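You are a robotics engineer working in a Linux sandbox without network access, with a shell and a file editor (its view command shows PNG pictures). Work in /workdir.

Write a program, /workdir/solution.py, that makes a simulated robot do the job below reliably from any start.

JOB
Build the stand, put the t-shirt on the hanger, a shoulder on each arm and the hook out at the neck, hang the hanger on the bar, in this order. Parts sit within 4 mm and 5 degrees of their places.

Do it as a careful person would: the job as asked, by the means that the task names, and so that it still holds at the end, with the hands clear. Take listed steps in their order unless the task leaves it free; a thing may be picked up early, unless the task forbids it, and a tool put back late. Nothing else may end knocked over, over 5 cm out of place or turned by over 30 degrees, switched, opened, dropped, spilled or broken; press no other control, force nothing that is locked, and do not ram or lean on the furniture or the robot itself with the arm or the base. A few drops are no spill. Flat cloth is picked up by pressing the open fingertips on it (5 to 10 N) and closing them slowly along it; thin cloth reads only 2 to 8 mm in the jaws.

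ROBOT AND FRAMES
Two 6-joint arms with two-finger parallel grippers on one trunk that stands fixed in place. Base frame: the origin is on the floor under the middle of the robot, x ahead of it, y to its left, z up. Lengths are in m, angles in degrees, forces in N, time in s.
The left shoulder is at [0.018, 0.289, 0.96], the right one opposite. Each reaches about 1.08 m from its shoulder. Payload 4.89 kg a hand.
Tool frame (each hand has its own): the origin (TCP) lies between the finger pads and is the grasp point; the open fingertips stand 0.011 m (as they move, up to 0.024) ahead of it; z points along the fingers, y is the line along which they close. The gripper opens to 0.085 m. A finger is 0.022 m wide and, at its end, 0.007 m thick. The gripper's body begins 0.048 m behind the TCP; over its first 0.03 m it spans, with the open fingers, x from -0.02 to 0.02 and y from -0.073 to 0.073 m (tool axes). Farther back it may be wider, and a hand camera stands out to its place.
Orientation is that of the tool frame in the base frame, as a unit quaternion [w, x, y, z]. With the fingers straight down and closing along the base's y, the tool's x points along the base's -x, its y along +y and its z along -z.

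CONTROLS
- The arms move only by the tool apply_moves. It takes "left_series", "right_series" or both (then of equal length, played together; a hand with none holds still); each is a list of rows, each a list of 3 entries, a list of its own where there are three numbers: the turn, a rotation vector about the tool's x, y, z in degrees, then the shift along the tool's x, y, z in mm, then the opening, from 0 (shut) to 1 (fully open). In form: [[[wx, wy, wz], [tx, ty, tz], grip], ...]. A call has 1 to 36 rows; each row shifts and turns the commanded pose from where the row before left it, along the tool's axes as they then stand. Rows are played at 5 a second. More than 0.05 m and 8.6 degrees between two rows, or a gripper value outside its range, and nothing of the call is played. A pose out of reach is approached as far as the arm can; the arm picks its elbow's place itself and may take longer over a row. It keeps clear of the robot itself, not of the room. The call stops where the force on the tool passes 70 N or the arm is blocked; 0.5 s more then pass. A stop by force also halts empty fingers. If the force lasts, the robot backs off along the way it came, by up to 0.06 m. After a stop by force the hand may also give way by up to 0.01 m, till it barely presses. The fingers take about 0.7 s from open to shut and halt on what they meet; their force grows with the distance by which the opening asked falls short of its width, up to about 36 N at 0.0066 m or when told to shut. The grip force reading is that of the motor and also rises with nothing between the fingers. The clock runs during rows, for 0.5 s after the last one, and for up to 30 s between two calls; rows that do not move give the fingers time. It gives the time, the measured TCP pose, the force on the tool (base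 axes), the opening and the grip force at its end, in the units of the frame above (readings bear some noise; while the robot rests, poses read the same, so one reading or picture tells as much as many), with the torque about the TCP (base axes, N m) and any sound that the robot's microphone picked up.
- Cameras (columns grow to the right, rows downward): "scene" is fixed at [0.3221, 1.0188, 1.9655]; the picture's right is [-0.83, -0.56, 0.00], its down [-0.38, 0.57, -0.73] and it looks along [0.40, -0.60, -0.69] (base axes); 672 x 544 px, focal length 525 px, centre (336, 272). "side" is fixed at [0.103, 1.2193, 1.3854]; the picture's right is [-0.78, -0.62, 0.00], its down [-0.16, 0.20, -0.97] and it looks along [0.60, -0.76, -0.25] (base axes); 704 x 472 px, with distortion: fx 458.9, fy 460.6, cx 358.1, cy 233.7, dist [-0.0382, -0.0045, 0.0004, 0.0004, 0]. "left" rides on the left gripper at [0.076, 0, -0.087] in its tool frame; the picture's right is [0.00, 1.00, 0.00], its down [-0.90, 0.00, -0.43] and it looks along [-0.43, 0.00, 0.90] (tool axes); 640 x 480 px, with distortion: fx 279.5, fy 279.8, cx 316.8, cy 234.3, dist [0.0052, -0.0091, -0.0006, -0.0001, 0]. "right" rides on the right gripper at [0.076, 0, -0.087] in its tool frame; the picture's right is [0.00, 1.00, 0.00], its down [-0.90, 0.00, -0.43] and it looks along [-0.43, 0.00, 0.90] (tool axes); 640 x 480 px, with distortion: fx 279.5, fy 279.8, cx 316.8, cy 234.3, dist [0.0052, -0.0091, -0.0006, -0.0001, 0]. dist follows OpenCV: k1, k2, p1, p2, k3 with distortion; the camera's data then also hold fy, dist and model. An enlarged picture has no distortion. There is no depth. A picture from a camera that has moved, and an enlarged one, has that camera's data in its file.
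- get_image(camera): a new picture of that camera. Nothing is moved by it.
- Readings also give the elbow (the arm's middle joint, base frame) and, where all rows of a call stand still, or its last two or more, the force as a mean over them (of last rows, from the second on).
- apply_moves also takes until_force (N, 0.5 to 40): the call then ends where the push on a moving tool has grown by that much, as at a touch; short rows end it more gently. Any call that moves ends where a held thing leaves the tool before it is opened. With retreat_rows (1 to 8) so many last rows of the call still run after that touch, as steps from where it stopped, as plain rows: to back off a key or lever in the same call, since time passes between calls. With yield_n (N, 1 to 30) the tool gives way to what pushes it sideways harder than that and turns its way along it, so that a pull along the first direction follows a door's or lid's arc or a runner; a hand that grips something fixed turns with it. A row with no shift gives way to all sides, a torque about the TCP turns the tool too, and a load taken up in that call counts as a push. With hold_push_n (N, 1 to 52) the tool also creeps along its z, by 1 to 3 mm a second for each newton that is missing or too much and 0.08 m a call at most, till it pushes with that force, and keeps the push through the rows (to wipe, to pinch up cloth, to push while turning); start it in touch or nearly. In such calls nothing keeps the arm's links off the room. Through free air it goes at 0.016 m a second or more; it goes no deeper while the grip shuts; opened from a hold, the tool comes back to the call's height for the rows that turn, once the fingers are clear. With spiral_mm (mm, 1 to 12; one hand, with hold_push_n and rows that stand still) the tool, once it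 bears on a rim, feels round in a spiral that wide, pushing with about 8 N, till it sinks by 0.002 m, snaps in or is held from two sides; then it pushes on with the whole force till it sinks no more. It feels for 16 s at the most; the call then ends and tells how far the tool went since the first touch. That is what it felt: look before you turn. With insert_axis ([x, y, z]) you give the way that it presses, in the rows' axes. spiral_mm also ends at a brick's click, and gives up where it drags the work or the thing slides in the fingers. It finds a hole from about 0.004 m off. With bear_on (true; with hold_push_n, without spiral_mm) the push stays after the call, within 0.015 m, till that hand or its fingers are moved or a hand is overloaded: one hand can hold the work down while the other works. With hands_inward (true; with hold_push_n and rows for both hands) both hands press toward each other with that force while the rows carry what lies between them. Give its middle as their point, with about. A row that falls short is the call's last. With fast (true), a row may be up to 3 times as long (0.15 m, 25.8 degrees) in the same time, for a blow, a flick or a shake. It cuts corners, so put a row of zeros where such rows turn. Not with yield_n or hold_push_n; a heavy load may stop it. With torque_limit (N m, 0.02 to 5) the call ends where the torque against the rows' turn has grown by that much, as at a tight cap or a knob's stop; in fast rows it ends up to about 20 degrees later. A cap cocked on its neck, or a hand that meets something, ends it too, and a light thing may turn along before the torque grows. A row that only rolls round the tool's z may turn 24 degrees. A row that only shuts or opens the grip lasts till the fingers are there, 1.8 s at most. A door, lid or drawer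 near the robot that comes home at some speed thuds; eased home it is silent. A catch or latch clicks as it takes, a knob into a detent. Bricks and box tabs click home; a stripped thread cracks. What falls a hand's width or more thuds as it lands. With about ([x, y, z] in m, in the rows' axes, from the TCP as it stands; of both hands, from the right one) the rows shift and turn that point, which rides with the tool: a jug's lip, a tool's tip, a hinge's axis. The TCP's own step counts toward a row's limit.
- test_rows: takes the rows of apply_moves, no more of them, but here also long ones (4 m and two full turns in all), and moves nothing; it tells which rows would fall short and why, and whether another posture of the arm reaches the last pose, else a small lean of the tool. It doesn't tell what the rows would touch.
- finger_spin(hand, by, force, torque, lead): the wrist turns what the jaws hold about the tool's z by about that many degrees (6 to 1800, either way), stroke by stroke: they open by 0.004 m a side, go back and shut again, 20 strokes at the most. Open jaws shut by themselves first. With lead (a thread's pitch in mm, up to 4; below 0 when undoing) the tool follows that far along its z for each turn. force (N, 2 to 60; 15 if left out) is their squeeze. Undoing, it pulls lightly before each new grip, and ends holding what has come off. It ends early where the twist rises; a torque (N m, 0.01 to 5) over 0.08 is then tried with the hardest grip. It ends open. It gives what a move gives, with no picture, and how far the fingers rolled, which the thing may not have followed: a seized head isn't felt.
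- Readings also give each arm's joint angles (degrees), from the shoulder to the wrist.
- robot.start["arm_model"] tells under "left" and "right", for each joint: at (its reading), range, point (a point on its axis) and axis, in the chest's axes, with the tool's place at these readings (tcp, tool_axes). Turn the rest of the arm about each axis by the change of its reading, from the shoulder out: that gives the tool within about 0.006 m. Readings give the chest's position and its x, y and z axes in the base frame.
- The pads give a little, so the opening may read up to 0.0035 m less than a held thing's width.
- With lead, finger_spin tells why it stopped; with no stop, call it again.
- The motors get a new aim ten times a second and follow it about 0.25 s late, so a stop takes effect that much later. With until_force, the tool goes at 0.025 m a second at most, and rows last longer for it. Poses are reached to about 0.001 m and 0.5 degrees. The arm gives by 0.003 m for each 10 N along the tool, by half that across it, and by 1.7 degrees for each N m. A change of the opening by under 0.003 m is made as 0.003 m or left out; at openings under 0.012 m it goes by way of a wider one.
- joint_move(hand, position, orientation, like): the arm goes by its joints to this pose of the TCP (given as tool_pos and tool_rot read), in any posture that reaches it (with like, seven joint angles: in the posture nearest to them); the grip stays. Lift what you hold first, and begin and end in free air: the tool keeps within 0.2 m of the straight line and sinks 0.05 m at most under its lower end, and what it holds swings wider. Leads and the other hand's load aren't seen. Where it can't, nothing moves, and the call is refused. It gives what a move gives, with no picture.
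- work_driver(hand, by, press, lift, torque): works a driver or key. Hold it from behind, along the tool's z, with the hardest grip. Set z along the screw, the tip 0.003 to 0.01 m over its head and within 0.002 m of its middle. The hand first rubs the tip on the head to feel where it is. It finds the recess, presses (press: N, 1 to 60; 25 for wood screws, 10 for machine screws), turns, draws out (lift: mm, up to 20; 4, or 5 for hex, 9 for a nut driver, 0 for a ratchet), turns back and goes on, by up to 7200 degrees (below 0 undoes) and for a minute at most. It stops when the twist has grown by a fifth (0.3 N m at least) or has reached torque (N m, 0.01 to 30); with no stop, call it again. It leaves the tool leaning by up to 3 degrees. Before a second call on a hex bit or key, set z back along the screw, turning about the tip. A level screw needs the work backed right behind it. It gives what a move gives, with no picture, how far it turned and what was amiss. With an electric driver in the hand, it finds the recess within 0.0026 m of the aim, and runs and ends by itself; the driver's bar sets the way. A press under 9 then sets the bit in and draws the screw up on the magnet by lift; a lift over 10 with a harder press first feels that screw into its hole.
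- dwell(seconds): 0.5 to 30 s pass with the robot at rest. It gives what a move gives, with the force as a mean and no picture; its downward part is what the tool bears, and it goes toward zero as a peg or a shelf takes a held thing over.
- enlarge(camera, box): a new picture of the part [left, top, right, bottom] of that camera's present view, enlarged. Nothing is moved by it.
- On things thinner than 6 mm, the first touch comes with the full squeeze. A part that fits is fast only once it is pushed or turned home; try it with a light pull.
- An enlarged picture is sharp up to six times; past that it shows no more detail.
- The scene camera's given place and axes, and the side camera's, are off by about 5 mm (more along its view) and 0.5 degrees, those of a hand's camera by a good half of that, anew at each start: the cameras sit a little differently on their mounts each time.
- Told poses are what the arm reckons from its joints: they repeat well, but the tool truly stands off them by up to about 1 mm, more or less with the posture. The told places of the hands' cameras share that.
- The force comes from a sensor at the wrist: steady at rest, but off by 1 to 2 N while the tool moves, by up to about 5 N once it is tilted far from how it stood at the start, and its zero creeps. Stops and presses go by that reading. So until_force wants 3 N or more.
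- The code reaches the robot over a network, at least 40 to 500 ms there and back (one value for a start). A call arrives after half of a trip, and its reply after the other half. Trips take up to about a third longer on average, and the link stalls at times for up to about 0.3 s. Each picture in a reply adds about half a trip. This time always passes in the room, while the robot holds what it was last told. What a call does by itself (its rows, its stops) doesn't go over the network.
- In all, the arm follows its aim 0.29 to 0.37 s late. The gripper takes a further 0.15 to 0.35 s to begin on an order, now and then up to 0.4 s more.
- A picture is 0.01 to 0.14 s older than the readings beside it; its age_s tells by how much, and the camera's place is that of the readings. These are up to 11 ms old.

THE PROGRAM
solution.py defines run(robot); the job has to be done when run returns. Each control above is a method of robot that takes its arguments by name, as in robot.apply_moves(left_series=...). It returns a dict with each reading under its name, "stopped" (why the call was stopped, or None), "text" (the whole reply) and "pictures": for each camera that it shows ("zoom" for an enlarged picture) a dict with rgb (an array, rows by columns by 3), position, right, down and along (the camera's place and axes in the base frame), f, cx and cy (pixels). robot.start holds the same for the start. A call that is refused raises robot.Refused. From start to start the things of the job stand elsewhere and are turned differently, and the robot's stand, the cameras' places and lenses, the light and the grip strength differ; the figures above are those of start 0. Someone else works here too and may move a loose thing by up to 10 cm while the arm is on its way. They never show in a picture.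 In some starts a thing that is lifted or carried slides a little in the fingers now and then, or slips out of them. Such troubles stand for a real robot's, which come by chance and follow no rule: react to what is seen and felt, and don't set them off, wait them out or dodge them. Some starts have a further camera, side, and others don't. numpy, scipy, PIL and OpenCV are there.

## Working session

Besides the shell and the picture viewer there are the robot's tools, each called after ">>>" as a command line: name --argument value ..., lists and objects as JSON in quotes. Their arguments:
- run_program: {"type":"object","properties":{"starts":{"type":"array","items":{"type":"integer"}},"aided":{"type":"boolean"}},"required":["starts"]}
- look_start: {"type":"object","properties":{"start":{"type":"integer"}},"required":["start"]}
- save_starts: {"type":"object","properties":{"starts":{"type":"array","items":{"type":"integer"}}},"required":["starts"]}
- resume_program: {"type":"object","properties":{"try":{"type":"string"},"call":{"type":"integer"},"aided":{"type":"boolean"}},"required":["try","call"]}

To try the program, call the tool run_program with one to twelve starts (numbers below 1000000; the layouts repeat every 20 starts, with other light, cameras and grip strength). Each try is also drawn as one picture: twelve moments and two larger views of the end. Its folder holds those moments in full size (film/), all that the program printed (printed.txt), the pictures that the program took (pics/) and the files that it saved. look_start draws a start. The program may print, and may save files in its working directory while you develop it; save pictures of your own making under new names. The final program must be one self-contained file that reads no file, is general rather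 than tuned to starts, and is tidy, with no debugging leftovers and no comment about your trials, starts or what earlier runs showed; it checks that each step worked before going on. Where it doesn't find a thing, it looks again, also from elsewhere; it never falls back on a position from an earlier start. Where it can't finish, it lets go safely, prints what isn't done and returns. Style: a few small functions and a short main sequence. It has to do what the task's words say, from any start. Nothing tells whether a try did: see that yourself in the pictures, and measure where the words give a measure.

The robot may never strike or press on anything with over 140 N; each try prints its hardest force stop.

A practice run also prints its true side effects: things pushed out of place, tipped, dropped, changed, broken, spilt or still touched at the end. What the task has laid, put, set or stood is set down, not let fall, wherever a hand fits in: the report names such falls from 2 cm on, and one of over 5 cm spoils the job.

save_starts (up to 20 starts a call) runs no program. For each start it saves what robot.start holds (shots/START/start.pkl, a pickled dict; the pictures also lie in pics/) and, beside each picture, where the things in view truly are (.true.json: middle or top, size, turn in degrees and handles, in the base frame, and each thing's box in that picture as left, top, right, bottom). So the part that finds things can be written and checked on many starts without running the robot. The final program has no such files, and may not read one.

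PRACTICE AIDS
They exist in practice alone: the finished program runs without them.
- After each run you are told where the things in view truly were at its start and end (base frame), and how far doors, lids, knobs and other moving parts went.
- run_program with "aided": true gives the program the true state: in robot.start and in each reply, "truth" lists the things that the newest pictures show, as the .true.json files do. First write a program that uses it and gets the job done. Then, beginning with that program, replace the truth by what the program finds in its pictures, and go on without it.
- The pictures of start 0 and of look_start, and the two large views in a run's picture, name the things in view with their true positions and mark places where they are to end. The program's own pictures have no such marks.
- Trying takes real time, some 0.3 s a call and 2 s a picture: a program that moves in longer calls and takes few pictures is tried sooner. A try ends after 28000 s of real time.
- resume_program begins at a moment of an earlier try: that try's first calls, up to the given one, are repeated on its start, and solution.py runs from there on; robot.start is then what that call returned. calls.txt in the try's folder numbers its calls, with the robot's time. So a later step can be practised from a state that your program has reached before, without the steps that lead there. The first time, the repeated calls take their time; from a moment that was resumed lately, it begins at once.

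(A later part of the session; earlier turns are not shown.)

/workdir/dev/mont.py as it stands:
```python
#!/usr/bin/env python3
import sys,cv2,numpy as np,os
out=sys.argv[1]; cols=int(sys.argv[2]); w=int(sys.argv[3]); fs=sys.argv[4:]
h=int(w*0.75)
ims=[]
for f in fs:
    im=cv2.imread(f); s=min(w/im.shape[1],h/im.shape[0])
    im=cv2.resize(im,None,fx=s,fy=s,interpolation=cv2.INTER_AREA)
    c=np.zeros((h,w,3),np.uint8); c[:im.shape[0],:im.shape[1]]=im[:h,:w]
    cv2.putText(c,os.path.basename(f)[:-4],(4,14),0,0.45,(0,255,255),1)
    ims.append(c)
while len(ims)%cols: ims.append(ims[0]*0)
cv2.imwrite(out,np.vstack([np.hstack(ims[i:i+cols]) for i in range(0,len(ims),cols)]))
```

```bash
cd /workdir && cat exp/dev.py exp/as2.py exp/sh16.py; cat dev/lib.py dev/g.sh
```

```text
import time, json
np.set_printoptions(precision=4, suppress=True, linewidth=200)
def truth(rig,name): return [t for t in rig.now.get('truth',[]) if t['name']==name]
def note(rig,m):
    with open('log.txt','a') as f: f.write(f"[{time.strftime('%H:%M:%S')} t={rig.now['clock']}] {m}\n")
def keep(rig,name,pic):
    cv2.imwrite(name+'.png',np.ascontiguousarray(pic['rgb'][...,::-1]))
    d={k:(np.asarray(v).tolist() if not isinstance(v,str) else v) for k,v in pic.items() if k not in ('rgb','clear')}
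    d['tools']=[rig.pose(h).tolist() for h in HANDS]; d['truth']=rig.now.get('truth'); d['gaps']=[rig.gap(h) for h in HANDS]; d['held']=rig.held['left'] and rig.held['left'].pose.tolist()
    json.dump(d,open(name+'.json','w'))
def layout(rig):
    b=[t for t in rig.robot.start['truth'] if t['name']=='rail base'][0]['centre']
    L=[(.857,.092),(.846,-.191),(.882,-.073),(.856,.036),(.903,.053),(.908,-.017),(.947,-.068),(.906,-.087),(.899,-.039),(.915,-.058),(.913,-.038),(.901,-.022),(.888,.003),(.927,-.067),(.897,.083),(.926,-.033),(.915,.01),(.91,-.022),(.916,-.052),(.939,-.061)]
    return int(np.argmin(np.linalg.norm(np.array(L)-b[:2],axis=1)))
EDGE=[.464,.468,.568,.528,.52,.524,.568,.552,.528,.572,.508,.528,.536,.56,.524,.524,.512,.524,.512,.57]
def looking(target, distance, yaw, lean, roll=0, up=0):
    """tool pose whose camera has the target `up` degrees above its axis"""
    T=tool([0,0,0],yaw,lean,roll); a=np.radians(25.5+up)
    T[:3,3]=np.array(target)-T[:3,:3]@(LENS+distance*np.array([-np.sin(a),0,np.cos(a)]))
    return T
NAMES={'joiner':'tube joiner','hook':'side hook','head':'post head','knob':'end knob','tube':'steel tube','bar':'top bar','hanger':'hanger'}
MID={'joiner':[0,0,.038],'hook':[.025,0,.0115],'head':[0,0,.036],'knob':[0,0,.016],'tube':[0,0,.1675],'bar':[0,0,.008],'hanger':[0,0,-.024]}
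import pickle
COUNT=[0]; RIG=[]; FITS=[]
def mm(v,d=0): return ','.join(f'{x:.{d}f}' for x in np.ravel(v)*1000)
def nearest(rig,kind,T):
    c=placed(T,MID[kind]); ts=truth(rig,NAMES[kind])
    if not ts: return 'unseen'
    t=min(ts,key=lambda t:np.linalg.norm(c-t['centre'])); return f"[{mm(c-t['centre'])}] y{t['yaw']:.0f} t{t['tilt']}"
_ef=edge_fit
def edge_fit(pic,T,solids,shifts,turns=(),trust=0.01):
    pics=[pic]; s,R=_ef(pic,T,solids,shifts,turns,trust); rig=RIG[0]; COUNT[0]+=1
    if 'DRY' not in globals(): pickle.dump(dict(pics=[{**{k:v for k,v in p.items() if k not in('rgb','clear')},'png':cv2.imencode('.jpg',p['rgb'],[1,96])[1]} for p in pics],T=T,solids=solids,shifts=shifts,turns=turns,R=R,score=s,truth=rig.now.get('truth'),
            tools=[rig.pose(h) for h in HANDS],held={h:p and (p.kind,p.pose) for h,p in rig.held.items()}),open(f'fit{COUNT[0]:03d}.pkl','wb'))
    FITS.append((f'#{COUNT[0]}:' if not FITS else '')+f'{s*100:.0f}')
    if len(solids)==4 and len(turns): note(rig,f"  hook yaw {yaw_of(R[:3,0]):.1f} want {yaw_of(T[:3,0]):.1f} {nearest(rig,'hook',R)}")
    return s,R
_note=note
def note(rig,m): _note(rig,m+' '+' '.join(FITS)); FITS.clear()
_cp=compare
def compare(rig,hand,post,joint,end,views=2):
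    m,e=_cp(rig,hand,post,joint,end,views); note(rig,f'  mouth [{mm(m-on_post(rig,post,joint.mouth),1)}] end [{mm((e-end)[:3,3],1)}] {angle_between(e,end):.1f}deg'); return m,e
_in=inspect
def inspect(rig,hand,part):
    r=_in(rig,hand,part)
    if not any(np.linalg.norm(p.middle-part.middle)<0.025 for p in r):
        note(rig,f'  not at its place: {part.kind} {nearest(rig,part.kind,part.pose)} found {len(r)}'); keep(rig,f"miss{rig.now['clock']:.0f}",zoom_on(rig,hand,part.middle,0.9 if part.kind in LONG else 0.18))
    return r
_pk=pick
def pick(rig,hand,part,P,G):
    m=f'pick {hand} {part.kind} {part.score:.2f} err {nearest(rig,part.kind,part.pose)}'
    try: _pk(rig,hand,part,P,G)
    finally: note(rig,m+f' gap {rig.gap(hand)}')
_fi=feel_in
def feel_in(place,depth=0.01,force=4):
    rig=RIG[0]; hs=[]; t0=rig.torque('left')
    def pl(o,**how):
        h=place(o,**how)
        if 'options' in how: hs.append(h)
        return h
    try: return _fi(pl,depth,force)
    finally: note(rig,f"  pecks {mm(hs,1)}"+(f" dT {rig.torque('left')-t0}" if depth==0.007 else ''))
_lg=let_go
def let_go(rig,hand,away=None):
    if rig.held[hand] and (away is None or rig.held[hand].kind=='knob'): FITS.append(f"home z {held_pose(rig,hand)[2,3]:.4f} F {rig.force(hand)}")
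    _lg(rig,hand,away)
_mo=mount
def mount(rig,hand,joint):
    _mo(rig,hand,joint)
    if 'truth' in rig.now: rig.picture('scene')
    note(rig,f'== {hand} {joint.kind} '+nearest(rig,joint.kind,frame(on_post(rig,hand,joint.seat),turn(Z,90*SIDE[hand]))))
_ca=calibrate
def calibrate(rig,hand): _ca(rig,hand); note(rig,f"cal {mm(rig.mounts[hand],1)}")
_tr=travel
def travel(rig,hand,goal,opening=None,rest=0):
    try: _tr(rig,hand,goal,opening,rest)
    except Failed:
        note(rig,f"travel {hand} to {goal[:3,3]} {joints_for(hand,goal)} at {rig.joints(hand)}: {rig.now.get('text','')[:300]!r}"); raise
def print(*a): note(RIG[0],'!! '+' '.join(map(str,a)))
_Rig=Rig
class Rig(_Rig):
    def __init__(s,robot): _Rig.__init__(s,robot); RIG[:]=[s]
    def call(s,name,**a):
        r=_Rig.call(s,name,**a)
        if r.get('stopped') and 'until_force' not in a or 'heard' in r.get('text',''): note(s,f"   stop {str(r.get('stopped'))[:110]} {[l for l in r['text'].splitlines() if 'heard' in l]}")
        return r
def assembly_test(rig):
    try: build_stand(rig)
    except Failed as e: print('GAVE UP',e)
    for h in HANDS: park(rig,h)
    rig.picture('scene'); note(rig,'end '+' '.join(f"{t['name'].split()[-1]}[{mm(t['centre'])}]y{t['yaw']:.0f}t{t['tilt']}" for t in rig.now.get('truth',[]) if t['centre'][2]>1.1 or t['name']=='rail base'))
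def run(robot): assembly_test(Rig(robot))
import os,glob
T0=time.time(); CAP=56*60; TAG=['']
class Late(Exception): pass
def shirt(rig): return (truth(rig,'t-shirt') or [None])[0]
def tell(rig,m):
    s=shirt(rig); h=truth(rig,'hanger'); extra=''; T=rig.pose('right'); hand='left' if rig.held['left'] else 'right'
    if rig.held[hand]:
        H=held_pose(rig,hand); R=H[:3,:3]
        extra=f" tcp [{mm((T[:3,3]-H[:3,3])@R)}] FL {rig.force('left')@R} TL {rig.torque('left')@R}"
        if h: extra+=f" hanger [{mm((h[0]['centre']-placed(H,MID['hanger']))@R)}] tilt {h[0]['tilt']} dyaw {wrap(h[0]['yaw']-yaw_of(-R[:,0])):.0f}"
        if s: extra+=f" neckH [{mm((s['neck']-H[:3,3])@R)}] sl {[mm((c-H[:3,3])@R) for c in np.array(s['own_corners'][2*(m not in 'qrstwxyz'):])]}"
    elif s: extra=f" sl {[mm(c-T[:3,3]) for c in np.array(s['own_corners'])]}"
    with np.printoptions(precision=2): note(rig,f"{TAG[0]}{m} gaps {rig.gap('left')} {rig.gap('right')} F {rig.force('right')} neckR [{s and mm((s['neck']-T[:3,3])@T[:3,:3])}]{extra}")
def moment(rig,name):
    if name not in 'ik': keep(rig,TAG[0]+name+'_right',rig.picture('right'))
    if name in 'rt': keep(rig,TAG[0]+name+'_left',rig.picture('left'))
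    if name in 'fhpq': keep(rig,TAG[0]+name+'_scene',zoom_on(rig,'scene',rig.pose('right')[:3,3]+[0.08,0.1,-0.05],0.7))
    tell(rig,name)
    if time.time()-T0>CAP: raise Late
_si=sleeve_in
def sleeve_in(pics,near):
    rig=RIG[0]; p=np.array(shirt(rig)['corners'][0])
    for k,q in enumerate(pics): keep(rig,f'heap{k}',q)
    try: tip=_si(pics,near)
    except Exception as e: note(rig,f'sleeve {e!r}'); return p
    note(rig,f'sleeve err [{mm(tip-p)}]')
    return tip if np.linalg.norm((tip-p)[:2])<0.003 else p
_li=lip_in
def lip_in(pic,near):
    rig=RIG[0]; keep(rig,f"neck{rig.now['clock']:.0f}",pic)
    if 'DRY' in globals(): return 0,near+rig.random.normal(size=3)*0.01
    s,p=_li(pic,near); FITS.append(f'{s:.2f}'); return s,p
_fn=find_neck
def find_neck(rig):
    m=_fn(rig)
    N=np.array(shirt(rig)['neck']) if 'DRY' not in globals() else SLEEVE_UP[:3,3]+[0,-0.052,-0.316]
    az=yaw_of(N-SLEEVE_UP[:3,3]-[0.002,0.008,0]); R=turn(Z,az)
    note(rig,f"neck az {az:.0f} at [{mm((N-SLEEVE_UP[:3,3])@R)}] lip [{mm((m-N)@R)}]")
    return N
_mh=measure_hook
def measure_hook(rig,hand,camera,pivot):
    a=rig.held[hand].pose; _mh(rig,hand,camera,pivot); D=np.linalg.inv(a)@rig.held[hand].pose
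    note(rig,f"measured [{mm(D[:3,3],1)}] {np.degrees(Rotation.from_matrix(D[:3,:3]).as_rotvec())} lean {np.degrees(np.arcsin(a[2,2])):.0f}")
def virtual_stand(rig):
    for h in HANDS: raise_post(rig,h,1.462); rig.fixed[h,'hook']=chain(on_post(rig,h,1.12),on_post(rig,h,1.12)+0.06*SIDE[h]*Y,0.012)
    rig.fixed['bar'] = chain(*(on_post(rig, h, BAR_HEIGHT) for h in HANDS), 0.02)
def clear_table(rig,edge):
    ts=rig.robot.start['truth']; ys=[t['centre'][1] for t in ts if t['name']=='t-shirt'][0]
    for h in HANDS: park(rig,h)
    for h in HANDS:
        for t in ts:
            c=np.array(t['centre'])
            if t['name'] in ('tube joiner','side hook','post head','end knob') and -0.3<c[1]<ys-0.14 and h==HANDS[int(c[1]<0)]:
                T=tool([c[0],c[1],0.87],wrap(t['yaw'],180) if t['name']=='side hook' else 0)
                rig.go(h,[T,shifted(T,-0.124*Z)],grips={h:0.55},step=0.048,swing=8.5); rig.jaws(h,0,1)
                rig.go(h,[T,tool([edge-0.09,c[1],0.87],0)],step=0.048,swing=8.5); rig.jaws(h,0.55,1)
        rig.go(h,tool([0.5,0.5*SIDE[h],1.12],0,20),step=0.048)
VARIANTS={1:{},
 10:dict(height=0.05,ease=0.03,over=0),
 11:dict(slide=0.04,height=0.045,nose=0.022,settle=0),
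 16:dict(slide=0.02,height=0.07,nose=0.028,over=0,settle=0.1),
 5:dict(height=0.055,ease=0.02,roll=-25,rho=0.042,last=0.05),
 12:dict(slide=0.035,height=0.06,roll=20,side=0.05,over=0,settle=0.06),
 13:dict(slide=0.025,height=0.045,ease=0.03,side=0.03,nose=0.022,rho=0.048),
 2:dict(slide=0.035,height=0.065,ease=0.015,lean=55,settle=0,last=0.05),
 18:dict(slide=0.04,height=0.055,lean=40,side=0.05)}
def again(rig,step,changes,undo=None):
    for k,change in enumerate(changes+[None]):
        TAG[0]=str(k) if k else ''
        try: step(); break
        except Failed as e:
            if change is None: raise
            print(e)
            if undo: undo(e)
            PAR.update(change)
    TAG[0]=''
def show(rig,name):
    keep(rig,name+'_left',rig.picture('left')); tell(rig,name)
    if time.time()-T0>CAP: raise Late
def true_hanger(rig):
    t=(truth(rig,'hanger') or [t for t in rig.robot.start['truth'] if t['name']=='hanger'])[0]
    H=frame(np.r_[t['centre'][:2],HANGER_HEIGHT]+0.024*heading(t['yaw']+90),turn(Z,t['yaw']+180)@turn(X,90))
    seen=[p for p in rig.loose if p.kind=='hanger']
    if not seen or np.linalg.norm((seen[0].pose-H)[:3,3])>0.015 or angle_between(seen[0].pose,H)>5:
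        note(rig,f"hanger seen {[(p.score,(p.pose-H)[:3,3],angle_between(p.pose,H)) for p in seen]}"); rig.loose=[p for p in rig.loose if p.kind!='hanger']+[Part('hanger',H)]
def present(rig):
    H=frame([bench(rig)[0,3]+0.02,0.02,1.33],turn(Z,30))
    rig.move(right=holding(rig,'right',H),left=sighting(H[:3,3]-0.06*Z,0.33,-50,80,0,15),step=0.048,swing=8.5,rest=2)
    measure_hook(rig,'right','left',HOOK_BACK)
    return H
def bare_test(rig):
    true_hanger(rig); B=measure_rail(rig); note(rig,f"rail {B[:3,3]} {yaw_of(B[:3,0]):.1f} {truth(rig,'top bar')[:1] and truth(rig,'top bar')[0]['centre']}")
    fetch_hanger(rig); measure_hook(rig,'left','left',0*Z)
    travel(rig,'left',holding(rig,'left',level_hanger(rig,0.12,0.26,0.085,75)))
    pass_hanger(rig); present(rig); show(rig,'z'); hang_up(rig,B); rig.call('dwell',seconds=3); show(rig,'w')
def shirt_test(rig,n,built=False):
    PAR.update(VARIANTS.get(n,{})); note(rig,str(VARIANTS.get(n)))
    if not built:
        for h in HANDS: calibrate(rig,h)
        clear_table(rig,EDGE[n]); survey(rig); virtual_stand(rig); rig.loose=[p for p in rig.loose if p.kind=='hanger']
    true_hanger(rig)
    again(rig,lambda:lift_by_sleeve(rig),[{}])
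    again(rig,lambda:pinch_collar(rig,find_neck(rig)),[dict(slide=0.015,deep=0.014)])
    lay_down(rig); W=bench(rig)
    rig.go('left',sighting(placed(W,[0.02,0.05,0.03]),0.22,-40,50,0,15),step=0.048,swing=8.5); show(rig,'mouth')
    again(rig,lambda:fetch_hanger(rig),[{}])
    thread(rig); over_second_arm(rig); pass_hanger(rig)
    H=present(rig); show(rig,'z'); at=lambda R=np.eye(3),d=0*Z: holding(rig,'right',shifted(H@frame(0*Z,R),d))
    rig.play({'right':[at(d=z*Z) for z in (0.04,0.04,-0.04,-0.04,0.04,0.04,-0.04,-0.04,0,0,0)]},fast=True); show(rig,'x')
    rig.go('right',[at(turn(Y,a)) for a in (-25,0)],rest=2); show(rig,'y')
    if 'DRY' in globals(): hang_up(rig,measure_rail(rig))
def run(robot):
    rig=Rig(robot); n=layout(rig); built=n in (0,4,6,19) and 'DRY' not in globals()
    if built:
        assembly_test(rig)
        if 'bar' not in rig.fixed or any(rig.held.values()): return
    try: bare_test(rig) if built else shirt_test(rig,n,built)
    except (Failed,Late) as e: print('GAVE UP',repr(e))
import glob
for f in sorted(glob.glob('/workdir/src/[a-y]_*.py')): exec(compile(open(f).read(),f,'exec'))
import json, pickle, os, sys, time
np.set_printoptions(precision=4,suppress=True,linewidth=180)
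def loadpic(path):
    p=json.load(open(path[:-4]+'.json')); p={k:(np.array(v) if isinstance(v,list) else v) for k,v in p.items()}
    p['rgb']=cv2.imread(path)[...,::-1].copy(); return p
def wr(name,im,gamma=1):
    im=np.asarray(im)
    if im.dtype==bool: im=im*255
    if gamma!=1: im=255*(im/255.)**gamma
    im=np.clip(im,0,255).astype(np.uint8)
    cv2.imwrite(name,im[...,::-1] if im.ndim==3 else im)
def ortho(pic,centre,size,z,px=0.0005,yaw=0):
    """top view: image up = +x (rotated by yaw), image left = +y"""
    nx,ny=int(size[0]/px),int(size[1]/px)
    i,j=np.mgrid[:nx,:ny]
    P=np.array([centre[0],centre[1],z])+((nx/2-i)*px)[...,None]*heading(yaw)+((ny/2-j)*px)[...,None]*heading(yaw+90)
    uv=project(pic,P).astype(np.float32)
    return cv2.remap(pic['rgb'],uv[...,0],uv[...,1],cv2.INTER_CUBIC)
def loadrun(path,hand=None):
    p=json.load(open(path[:-4]+'.json')); tr=p.pop('truth'); p={k:(np.array(v) if isinstance(v,list) else v) for k,v in p.items()}
    p['rgb']=cv2.imread(path)[...,::-1].copy(); p['truth']=tr
    k=int(np.argmin([np.linalg.norm(placed(T,LENS)-p['position']) for T in p['tools']])); p['tool']=p['tools'][k]; p['hand']=HANDS[k]
    p['clear']=clear_of(p,carried(p['tool'],np.vstack([HAND_BALLS[[2,5,6,7]],finger_balls(p.get('gaps',[0.085]*2)[k])]))); return p
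def tr(p,name): return [t for t in p['truth'] if t['name']==name]
NAMES={'joiner':'tube joiner','hook':'side hook','head':'post head','knob':'end knob','tube':'steel tube','bar':'top bar'}
def alltruth(pics):
    return list({(t['name'],tuple(t['centre'])):t for p in pics for t in p['truth']}.values())
def overlay(p,T,solids,col=(0,255,0),im=None):
    im=(255*(p['rgb']/255.)**0.7).astype(np.uint8).copy() if im is None else im
    for u in project(p,outline(p['position'],T,solids)[0]): cv2.circle(im,tuple(np.round(u).astype(int)),1,col,-1)
    return im
def sheet(ims,cols,w,name='/tmp/m1.png'):
    ims=[cv2.resize(i,(w,w*3//4),interpolation=cv2.INTER_AREA) for i in ims]; ims+=[ims[0]*0]*(-len(ims)%cols)
    wr(name,np.vstack([np.hstack(ims[k:k+cols]) for k in range(0,len(ims),cols)]))
def loadraw(path,gap=0.085):
    """a picture from a run's pics/ folder"""
    p=loadpic(path); y=p['right']; z=unit(0.903*p['along']-0.43*p['down']); R=np.column_stack([np.cross(y,z),y,z]); p['tool']=frame(p['position']-R@LENS,R)
    p['clear']=clear_of(p,carried(p['tool'],np.vstack([HAND_BALLS[[2,5,6,7]],finger_balls(gap)]))); return p
#!/bin/bash
# montage with gamma: g.sh cols width files -> /tmp/m1.png
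python3 /workdir/dev/mont.py /tmp/m1.png "$@"
python3 -c "
import cv2,numpy as np
im=cv2.imread('/tmp/m1.png'); cv2.imwrite('/tmp/m1.png',(255*(im/255.)**0.6).astype(np.uint8))"
```

```bash
cd /workdir && for n in 40 44 39; do echo "--- $n"; grep -E '!!|stop|not at|hook yaw|rail|measured|^.{0,25}(end|[q-z]) ' runs/026_start$n/log.txt | cut -c11-330; done
```

```text
--- 40
t=89.0]   pecks -9.9 
t=97.3] == left tube [-0,0,-1] y94 t0 home z 0.7335 F [ 1.2 -0.4  3.4]
t=138.5]   pecks -10.4 
t=185.9]   pecks -10.5 
t=193.2] == left joiner [-0,0,0] y40 t0 home z 1.0323 F [ 0.7 -0.6  2.6]
t=227.2]   pecks -9.0 
t=299.2]   pecks -10.6 
t=306.7] == left tube [-0,0,0] y-4 t180 home z 1.0744 F [0.9 0.  3.1]
t=346.7]   pecks -11.3 
t=417.1]   pecks -10.2 
t=438.6]   hook yaw 90.0 want 84.4 [-1,2,1] y95 t6 home z 1.1089 F [ 3.2 -0.1  4. ] 58
t=443.8]   hook yaw 89.8 want 84.4 [-1,-1,1] y90 t6 #62:64
t=449.3]   hook yaw 83.0 want 84.4 [-2,-1,1] y85 t6 #63:61
t=452.7] == left hook [-2,-1,2] y85 t6 
t=510.8]   pecks -10.4 
t=532.8]   hook yaw -85.6 want -95.6 [4,0,2] y-96 t6 home z 1.1085 F [-0.1  2.1 -2. ] 57
t=538.6]   hook yaw -102.5 want -95.6 [-3,3,1] y-105 t6 #73:58
t=544.4]   hook yaw -94.3 want -95.6 [-1,-3,1] y-99 t6 #74:58
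t=607.3]   pecks -9.8 
t=614.6] == left head [-0,-3,-1] y74 t0 home z 1.3728 F [2.7 0.2 3.7]
t=669.9]   pecks -10.6 
t=743.6]   pecks -9.9 
t=761.2]   pecks 2.3,3.2,1.7,-7.7 dT [ 0.   -0.03 -0.01] 
t=811.4]   pecks -5.7 
t=816.8]    stop stopped in row 24 (left hand): the force on the tool changed by as much as was asked; the commanded pose now l ['heard: snap'] 
t=868.0]   pecks -5.4 
t=875.2]    stop stopped in row 23 (right hand): the force on the tool changed by as much as was asked; the commanded pose now  ['heard: snap'] 
t=883.1] end base[857,92,751]y-95t0 tube[875,292,1240]y-6t180 hook[833,-132,1117]y-99t6 head[836,-108,1409]y-55t0 tube[837,-108,1240]y-79t180 hook[877,317,1118]y87t6 head[874,292,1409]y74t0 bar[855,92,1424]y85t0 knob[836,-108,1448]y-158t0 knob[874,292,1448]y165t0 home z 1.4317 F [0.3 2.1 1.5]
t=886.7]   hook yaw -5.5 want -5.6 [1,-227,316] y87 t6 #129:41
t=886.7] rail [0.8526 0.0923 1.423 ] -5.5 [0.855, 0.092, 1.424] 
t=907.2] measured [2.9,-0.0,-2.5] [0.     1.9939 0.    ] lean 6 #131:78
t=921.6] q gaps 0.0064 0.0448 F [ 0.1  2.2 -1.2] neckR [650,-130,676] tcp [-108,-4,105] FL [ 0.5032  0.1747 -1.2869] TL [-0.1159 -0.0803 -0.1518] hanger [-3,1,1] tilt 49 dyaw 2 neckH [297,-130,-741] sl ['215,-123,-730', '193,-108,-768', '216,-152,-715', '194,-70,-812'] 
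t=929.0] r gaps 0.0064 0.0048 F [0.  5.  0.8] neckR [631,-135,575] tcp [-30,0,48] FL [ 0.3421 -2.9186 -1.0367] TL [-0.0372 -0.1085 -0.1505] hanger [-3,0,1] tilt 50 dyaw 2 neckH [297,-133,-740] sl ['216,-126,-729', '194,-111,-767', '217,-156,-714', '194,-74,-812'] 
t=938.1] measured [-0.3,-0.0,-1.1] [-0.     -0.1864  0.    ] lean -20 #132:64
t=938.1] z gaps 0.0268 0.0048 F [-0.4  2.4 -2.5] neckR [492,408,584] tcp [-30,-1,49] FL [1.2746 0.4316 0.7994] TL [ 0.1892  0.0856 -0.3103] hanger [-3,0,3] tilt 2 dyaw 1 neckH [349,414,-610] sl ['268,423,-599', '253,465,-612', '263,393,-611', '262,523,-613'] 
t=941.4] s gaps 0.0268 0.0044 F [-0.4  3.1 -3.2] neckR [707,485,115] tcp [-30,-1,49] FL [1.2884 1.2132 0.2795] TL [-0.0042  0.1134 -0.3544] hanger [-8,-0,0] tilt 8 dyaw 0 neckH [-166,490,-650] sl ['-241,470,-625', '-272,505,-632', '-238,441,-639', '-282,562,-630'] 
t=945.0] t gaps 0.0268 0.0044 F [-0.3  2.3  2. ] neckR [692,476,92] tcp [-30,-1,49] FL [1.1701 1.141  0.5648] TL [ 0.0514  0.1044 -0.3386] hanger [-8,1,1] tilt 4 dyaw 1 neckH [-182,481,-628] sl ['-259,461,-607', '-290,495,-617', '-255,432,-621', '-300,553,-617'] 
t=952.8] w gaps 0.0268 0.0248 F [-0.7  2.5 -2.6] neckR [684,481,218] sl ['-116,456,-701', '-149,485,-714', '-105,428,-714', '-169,540,-714'] 
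--- 44
t=91.6]   pecks -10.0 
t=100.2] == left tube [-0,-0,0] y-25 t180 home z 0.7332 F [ 0.1  1.  -2.1]
t=143.5]   pecks -9.6 
t=191.4]   pecks -9.3 
t=198.9] == left joiner [-0,-0,0] y-131 t0 home z 1.0325 F [-0.2  0.8 -1.1]
t=204.9]   not at its place: joiner [69,-192,0] y175 t0 found 0 #28:59
t=238.1]   pecks -10.4 
t=305.9]   pecks -9.8 
t=313.1] == left tube [-0,-0,0] y-10 t180 home z 1.0745 F [ 0.1  0.8 -2.2]
t=355.2]   pecks -9.7 
t=413.8] !! the right hand missed the hook; trying again 
t=496.4]   pecks -9.7 
t=518.7]   hook yaw 89.9 want 90.6 [1,2,1] y89 t4 home z 1.1083 F [ 0.   0.8 -3. ] 71
t=522.2] == left hook [-1,-1,2] y89 t5 
t=580.0]   pecks -10.7 
t=601.4]   hook yaw -82.7 want -89.4 [3,-0,2] y-92 t7 home z 1.1088 F [-2.9  2.3  3. ] 53
t=606.9]   hook yaw -98.5 want -89.4 [-1,1,0] y-98 t6 #72:63
t=613.1]   hook yaw -80.9 want -89.4 [2,1,2] y-92 t7 #73:53
t=679.9]   pecks -10.0 
t=687.4] == left head [-0,-1,-1] y-70 t0 home z 1.3727 F [ 0.4  1.5 -1.9]
t=746.0]   pecks -10.3 
t=765.1]   not at its place: bar [-332,-123,-18] y17 t9 found 0 
t=830.2]   pecks -0.4,-9.3 
t=870.1]   pecks 1.0,1.7,1.8,1.5,1.2,1.8,1.9 dT [ 0.01  0.03 -0.13] 
t=873.5] !! the part does not go in; trying again 
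t=900.3]   pecks -9.4 
t=903.8]   pecks -6.6 dT [ 0.   -0.08  0.05] 
t=952.8]   pecks -6.0 
t=958.2]    stop stopped in row 24 (left hand): the force on the tool changed by as much as was asked; the commanded pose now l ['heard: snap'] 
t=1021.8]    stop stopped in row 27 (right hand): the force on the tool changed by as much as was asked; the commanded pose now  ['heard: snap'] 
t=1030.2] end base[903,53,751]y-89t0 tube[890,253,1240]y-10t177 hook[896,279,1117]y91t8 head[884,-146,1409]y109t3 tube[893,-146,1240]y-83t177 hook[898,-172,1117]y-94t8 head[881,253,1409]y-70t3 bar[881,53,1424]y90t3 knob[879,253,1448]y169t3 knob[882,-146,1448]y-163t3 home z 1.4286 F [-2.3  1.4  5. ]
t=1034.1]   hook yaw 0.6 want 0.6 [8,226,318] y-94 t8 #142:39
t=1034.1] rail [0.8811 0.0533 1.423 ] 0.6 [0.881, 0.053, 1.424] 
t=1055.8] measured [2.8,-0.0,-3.7] [-0.      4.4446 -0.    ] lean 20 #144:84
t=1069.5] q gaps 0.0068 0.0452 F [-1.8  1.1 -0.5] neckR [624,-164,646] tcp [-109,-2,104] FL [ 0.1424 -0.1605 -2.148 ] TL [-0.2048 -0.0557 -0.0746] hanger [-2,-0,2] tilt 49 dyaw 1 neckH [286,-165,-702] sl ['204,-158,-691', '182,-144,-730', '205,-188,-677', '182,-106,-775'] 
t=1077.2] r gaps 0.0068 0.0048 F [-1.9  2.6  1.4] neckR [598,-158,552] tcp [-33,1,46] FL [ 0.0722 -2.6278 -0.9053] TL [ 0.0096 -0.0637 -0.0485] hanger [-3,-1,2] tilt 49 dyaw 1 neckH [285,-166,-702] sl ['204,-159,-691', '182,-144,-729', '205,-189,-676', '182,-107,-774'] 
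t=1087.1] measured [0.6,-0.0,-1.3] [ 0.     -0.5771  0.    ] lean -20 #145:65
t=1087.1] z gaps 0.0268 0.0048 F [-0.9  0.8  0.1] neckR [493,373,560] tcp [-33,-0,48] FL [ 0.029   0.885  -1.9042] TL [-0.2233 -0.0451 -0.0769] hanger [-3,-1,4] tilt 1 dyaw 1 neckH [319,368,-613] sl ['239,378,-600', '223,420,-613', '234,348,-613', '234,477,-613'] 
t=1090.6] s gaps 0.0268 0.0048 F [-2.2  1.5  0.7] neckR [680,489,195] tcp [-33,-0,48] FL [-0.7185  0.9672 -1.4961] TL [-0.1944 -0.135  -0.0487] hanger [-3,-0,3] tilt 8 dyaw 0 neckH [-88,481,-663] sl ['-166,471,-637', '-193,508,-646', '-165,441,-651', '-197,566,-645'] 
t=1094.3] t gaps 0.0268 0.0048 F [-1.8  1.8  0.5] neckR [660,482,163] tcp [-33,-0,48] FL [-0.7113  0.6612 -1.5352] TL [-0.1723 -0.1198 -0.0311] hanger [-4,-1,4] tilt 4 dyaw 1 neckH [-111,475,-632] sl ['-190,464,-612', '-216,501,-622', '-188,434,-625', '-221,560,-622'] 
t=1102.1] w gaps 0.0268 0.0248 F [-1.9  1.7  0.6] neckR [660,482,284] sl ['-95,458,-700', '-129,487,-713', '-84,430,-713', '-149,542,-713'] 
--- 39
t=118.2]   pecks 0.8,0.7,0.7,0.6,-9.7 
t=127.3] == left tube [0,-3,0] y-50 t180 home z 0.7348 F [0.8 2.7 1.3]
t=178.2]   pecks -9.5 
t=238.8]   pecks -10.1 
t=247.1] == left joiner [0,-3,0] y20 t0 home z 1.0329 F [0.7 0.6 2.1]
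t=254.2]   not at its place: joiner [-37,-159,0] y-112 t0 found 1 #28:66 82 89
t=258.7]   not at its place: joiner [52,-56,0] y-112 t0 found 1 #31:89
t=261.8]   not at its place: joiner [60,-19,0] y-112 t0 found 0 
t=300.9]   pecks -9.7 
t=383.0]   pecks -11.1 
t=391.4] == left tube [0,-3,0] y-49 t180 home z 1.0766 F [ 0.4 -0.3  0.3]
t=440.6]   pecks -10.7 
t=455.2]   not at its place: hook [1,0,-0] y-163 t2 found 1 
t=516.1]   pecks -9.4 
t=538.6]   hook yaw 81.4 want 88.7 [5,-0,2] y92 t6 home z 1.1093 F [-0.5  0.3  2. ] 58
t=545.3]   hook yaw 88.0 want 88.7 [6,1,2] y98 t6 #66:58
t=549.8] == left hook [3,-3,3] y98 t6 
t=640.2]   pecks -10.7 
t=662.9]   hook yaw -93.6 want -91.3 [1,-2,3] y-98 t6 home z 1.1102 F [-0.1 -0.1  2.9] 54
t=669.3]   hook yaw -95.3 want -91.3 [-1,-2,2] y-96 t6 #76:60
t=676.0]   hook yaw -93.0 want -91.3 [1,-2,2] y-92 t5 #77:61
t=743.3]   pecks -9.7 
t=751.3] == left head [0,-4,-1] y-132 t0 home z 1.3732 F [-0.3  1.   1.4]
t=816.0]   pecks -9.8 
t=987.7]   pecks -9.9 
t=991.4]   pecks -6.0 dT [-0.03 -0.02 -0.07] 
t=1050.6]    stop stopped in row 24 (left hand): the force on the tool changed by as much as was asked; the commanded pose now l ['heard: snap'] 
t=1118.7]    stop stopped in row 25 (right hand): the force on the tool changed by as much as was asked; the commanded pose now  ['heard: snap'] 
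t=1126.8] end base[939,-61,751]y-91t0 hook[938,165,1117]y95t8 head[929,140,1409]y-132t2 tube[935,140,1240]y-50t178 tube[926,-260,1240]y-92t178 hook[930,-285,1118]y-93t6 head[919,-260,1409]y-133t2 bar[923,-61,1424]y89t2 knob[927,140,1448]y163t2 knob[918,-260,1448]y-170t2 home z 1.4317 F [-0.7  0.   3.9]
t=1131.7]   hook yaw -1.1 want -1.3 [17,224,316] y-93 t6 #132:42
t=1131.7] rail [ 0.9218 -0.0607  1.423 ] -1.1 [0.923, -0.061, 1.424] 
t=1155.9] measured [2.1,-0.0,-3.0] [ 0.      3.1675 -0.    ] lean 12 #134:73
t=1170.0] q gaps 0.0065 0.0445 F [-0.7 -1.1  0.3] neckR [564,-226,597] tcp [-108,-4,106] FL [-1.8099 -1.0484 -2.0187] TL [-0.2282  0.0839  0.2412] hanger [-4,-3,2] tilt 46 dyaw 2 neckH [263,-226,-628] sl ['181,-220,-617', '159,-205,-655', '182,-249,-603', '159,-167,-700'] 
t=1178.9] r gaps 0.0065 0.0049 F [-1.1  0.9  2.2] neckR [535,-223,508] tcp [-32,0,47] FL [-2.4227 -3.0629 -1.483 ] TL [0.057  0.1031 0.3762] hanger [-4,-2,2] tilt 47 dyaw 4 neckH [263,-229,-627] sl ['181,-222,-616', '159,-208,-654', '182,-252,-601', '159,-170,-699'] 
t=1189.4] measured [-2.3,-0.0,0.9] [ 0.      2.6606 -0.    ] lean -20 #135:68
t=1189.4] z gaps 0.0268 0.0049 F [-1.  -0.5  0. ] neckR [510,280,522] tcp [-32,-1,45] FL [-1.8668  0.5191 -0.7717] TL [-0.0706 -0.1267  0.2372] hanger [-0,-1,2] tilt 3 dyaw 4 neckH [315,278,-597] sl ['233,288,-589', '219,330,-602', '229,258,-602', '229,388,-602'] 
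t=1194.3] s gaps 0.0268 0.0049 F [-1.1 -0.6  0.6] neckR [694,491,149] tcp [-32,-1,45] FL [-1.034   0.553  -0.1227] TL [-0.004  -0.0463  0.1022] hanger [-1,-1,1] tilt 11 dyaw 3 neckH [-96,489,-663] sl ['-173,475,-637', '-201,512,-645', '-172,446,-651', '-208,570,-644'] 
t=1198.5] t gaps 0.0268 0.0049 F [-0.7 -0.2  4.6] neckR [666,491,130] tcp [-32,-1,45] FL [-1.3304  0.2237 -0.3606] TL [-0.0026 -0.0776  0.1612] hanger [-1,1,2] tilt 7 dyaw 4 neckH [-106,489,-631] sl ['-185,476,-611', '-212,513,-621', '-182,446,-624', '-218,571,-620'] 
t=1207.3] w gaps 0.0268 0.0248 F [-0.5 -0.2  1.1] neckR [666,488,252] sl ['-84,470,-691', '-118,499,-704', '-73,442,-704', '-138,554,-704'] 
```

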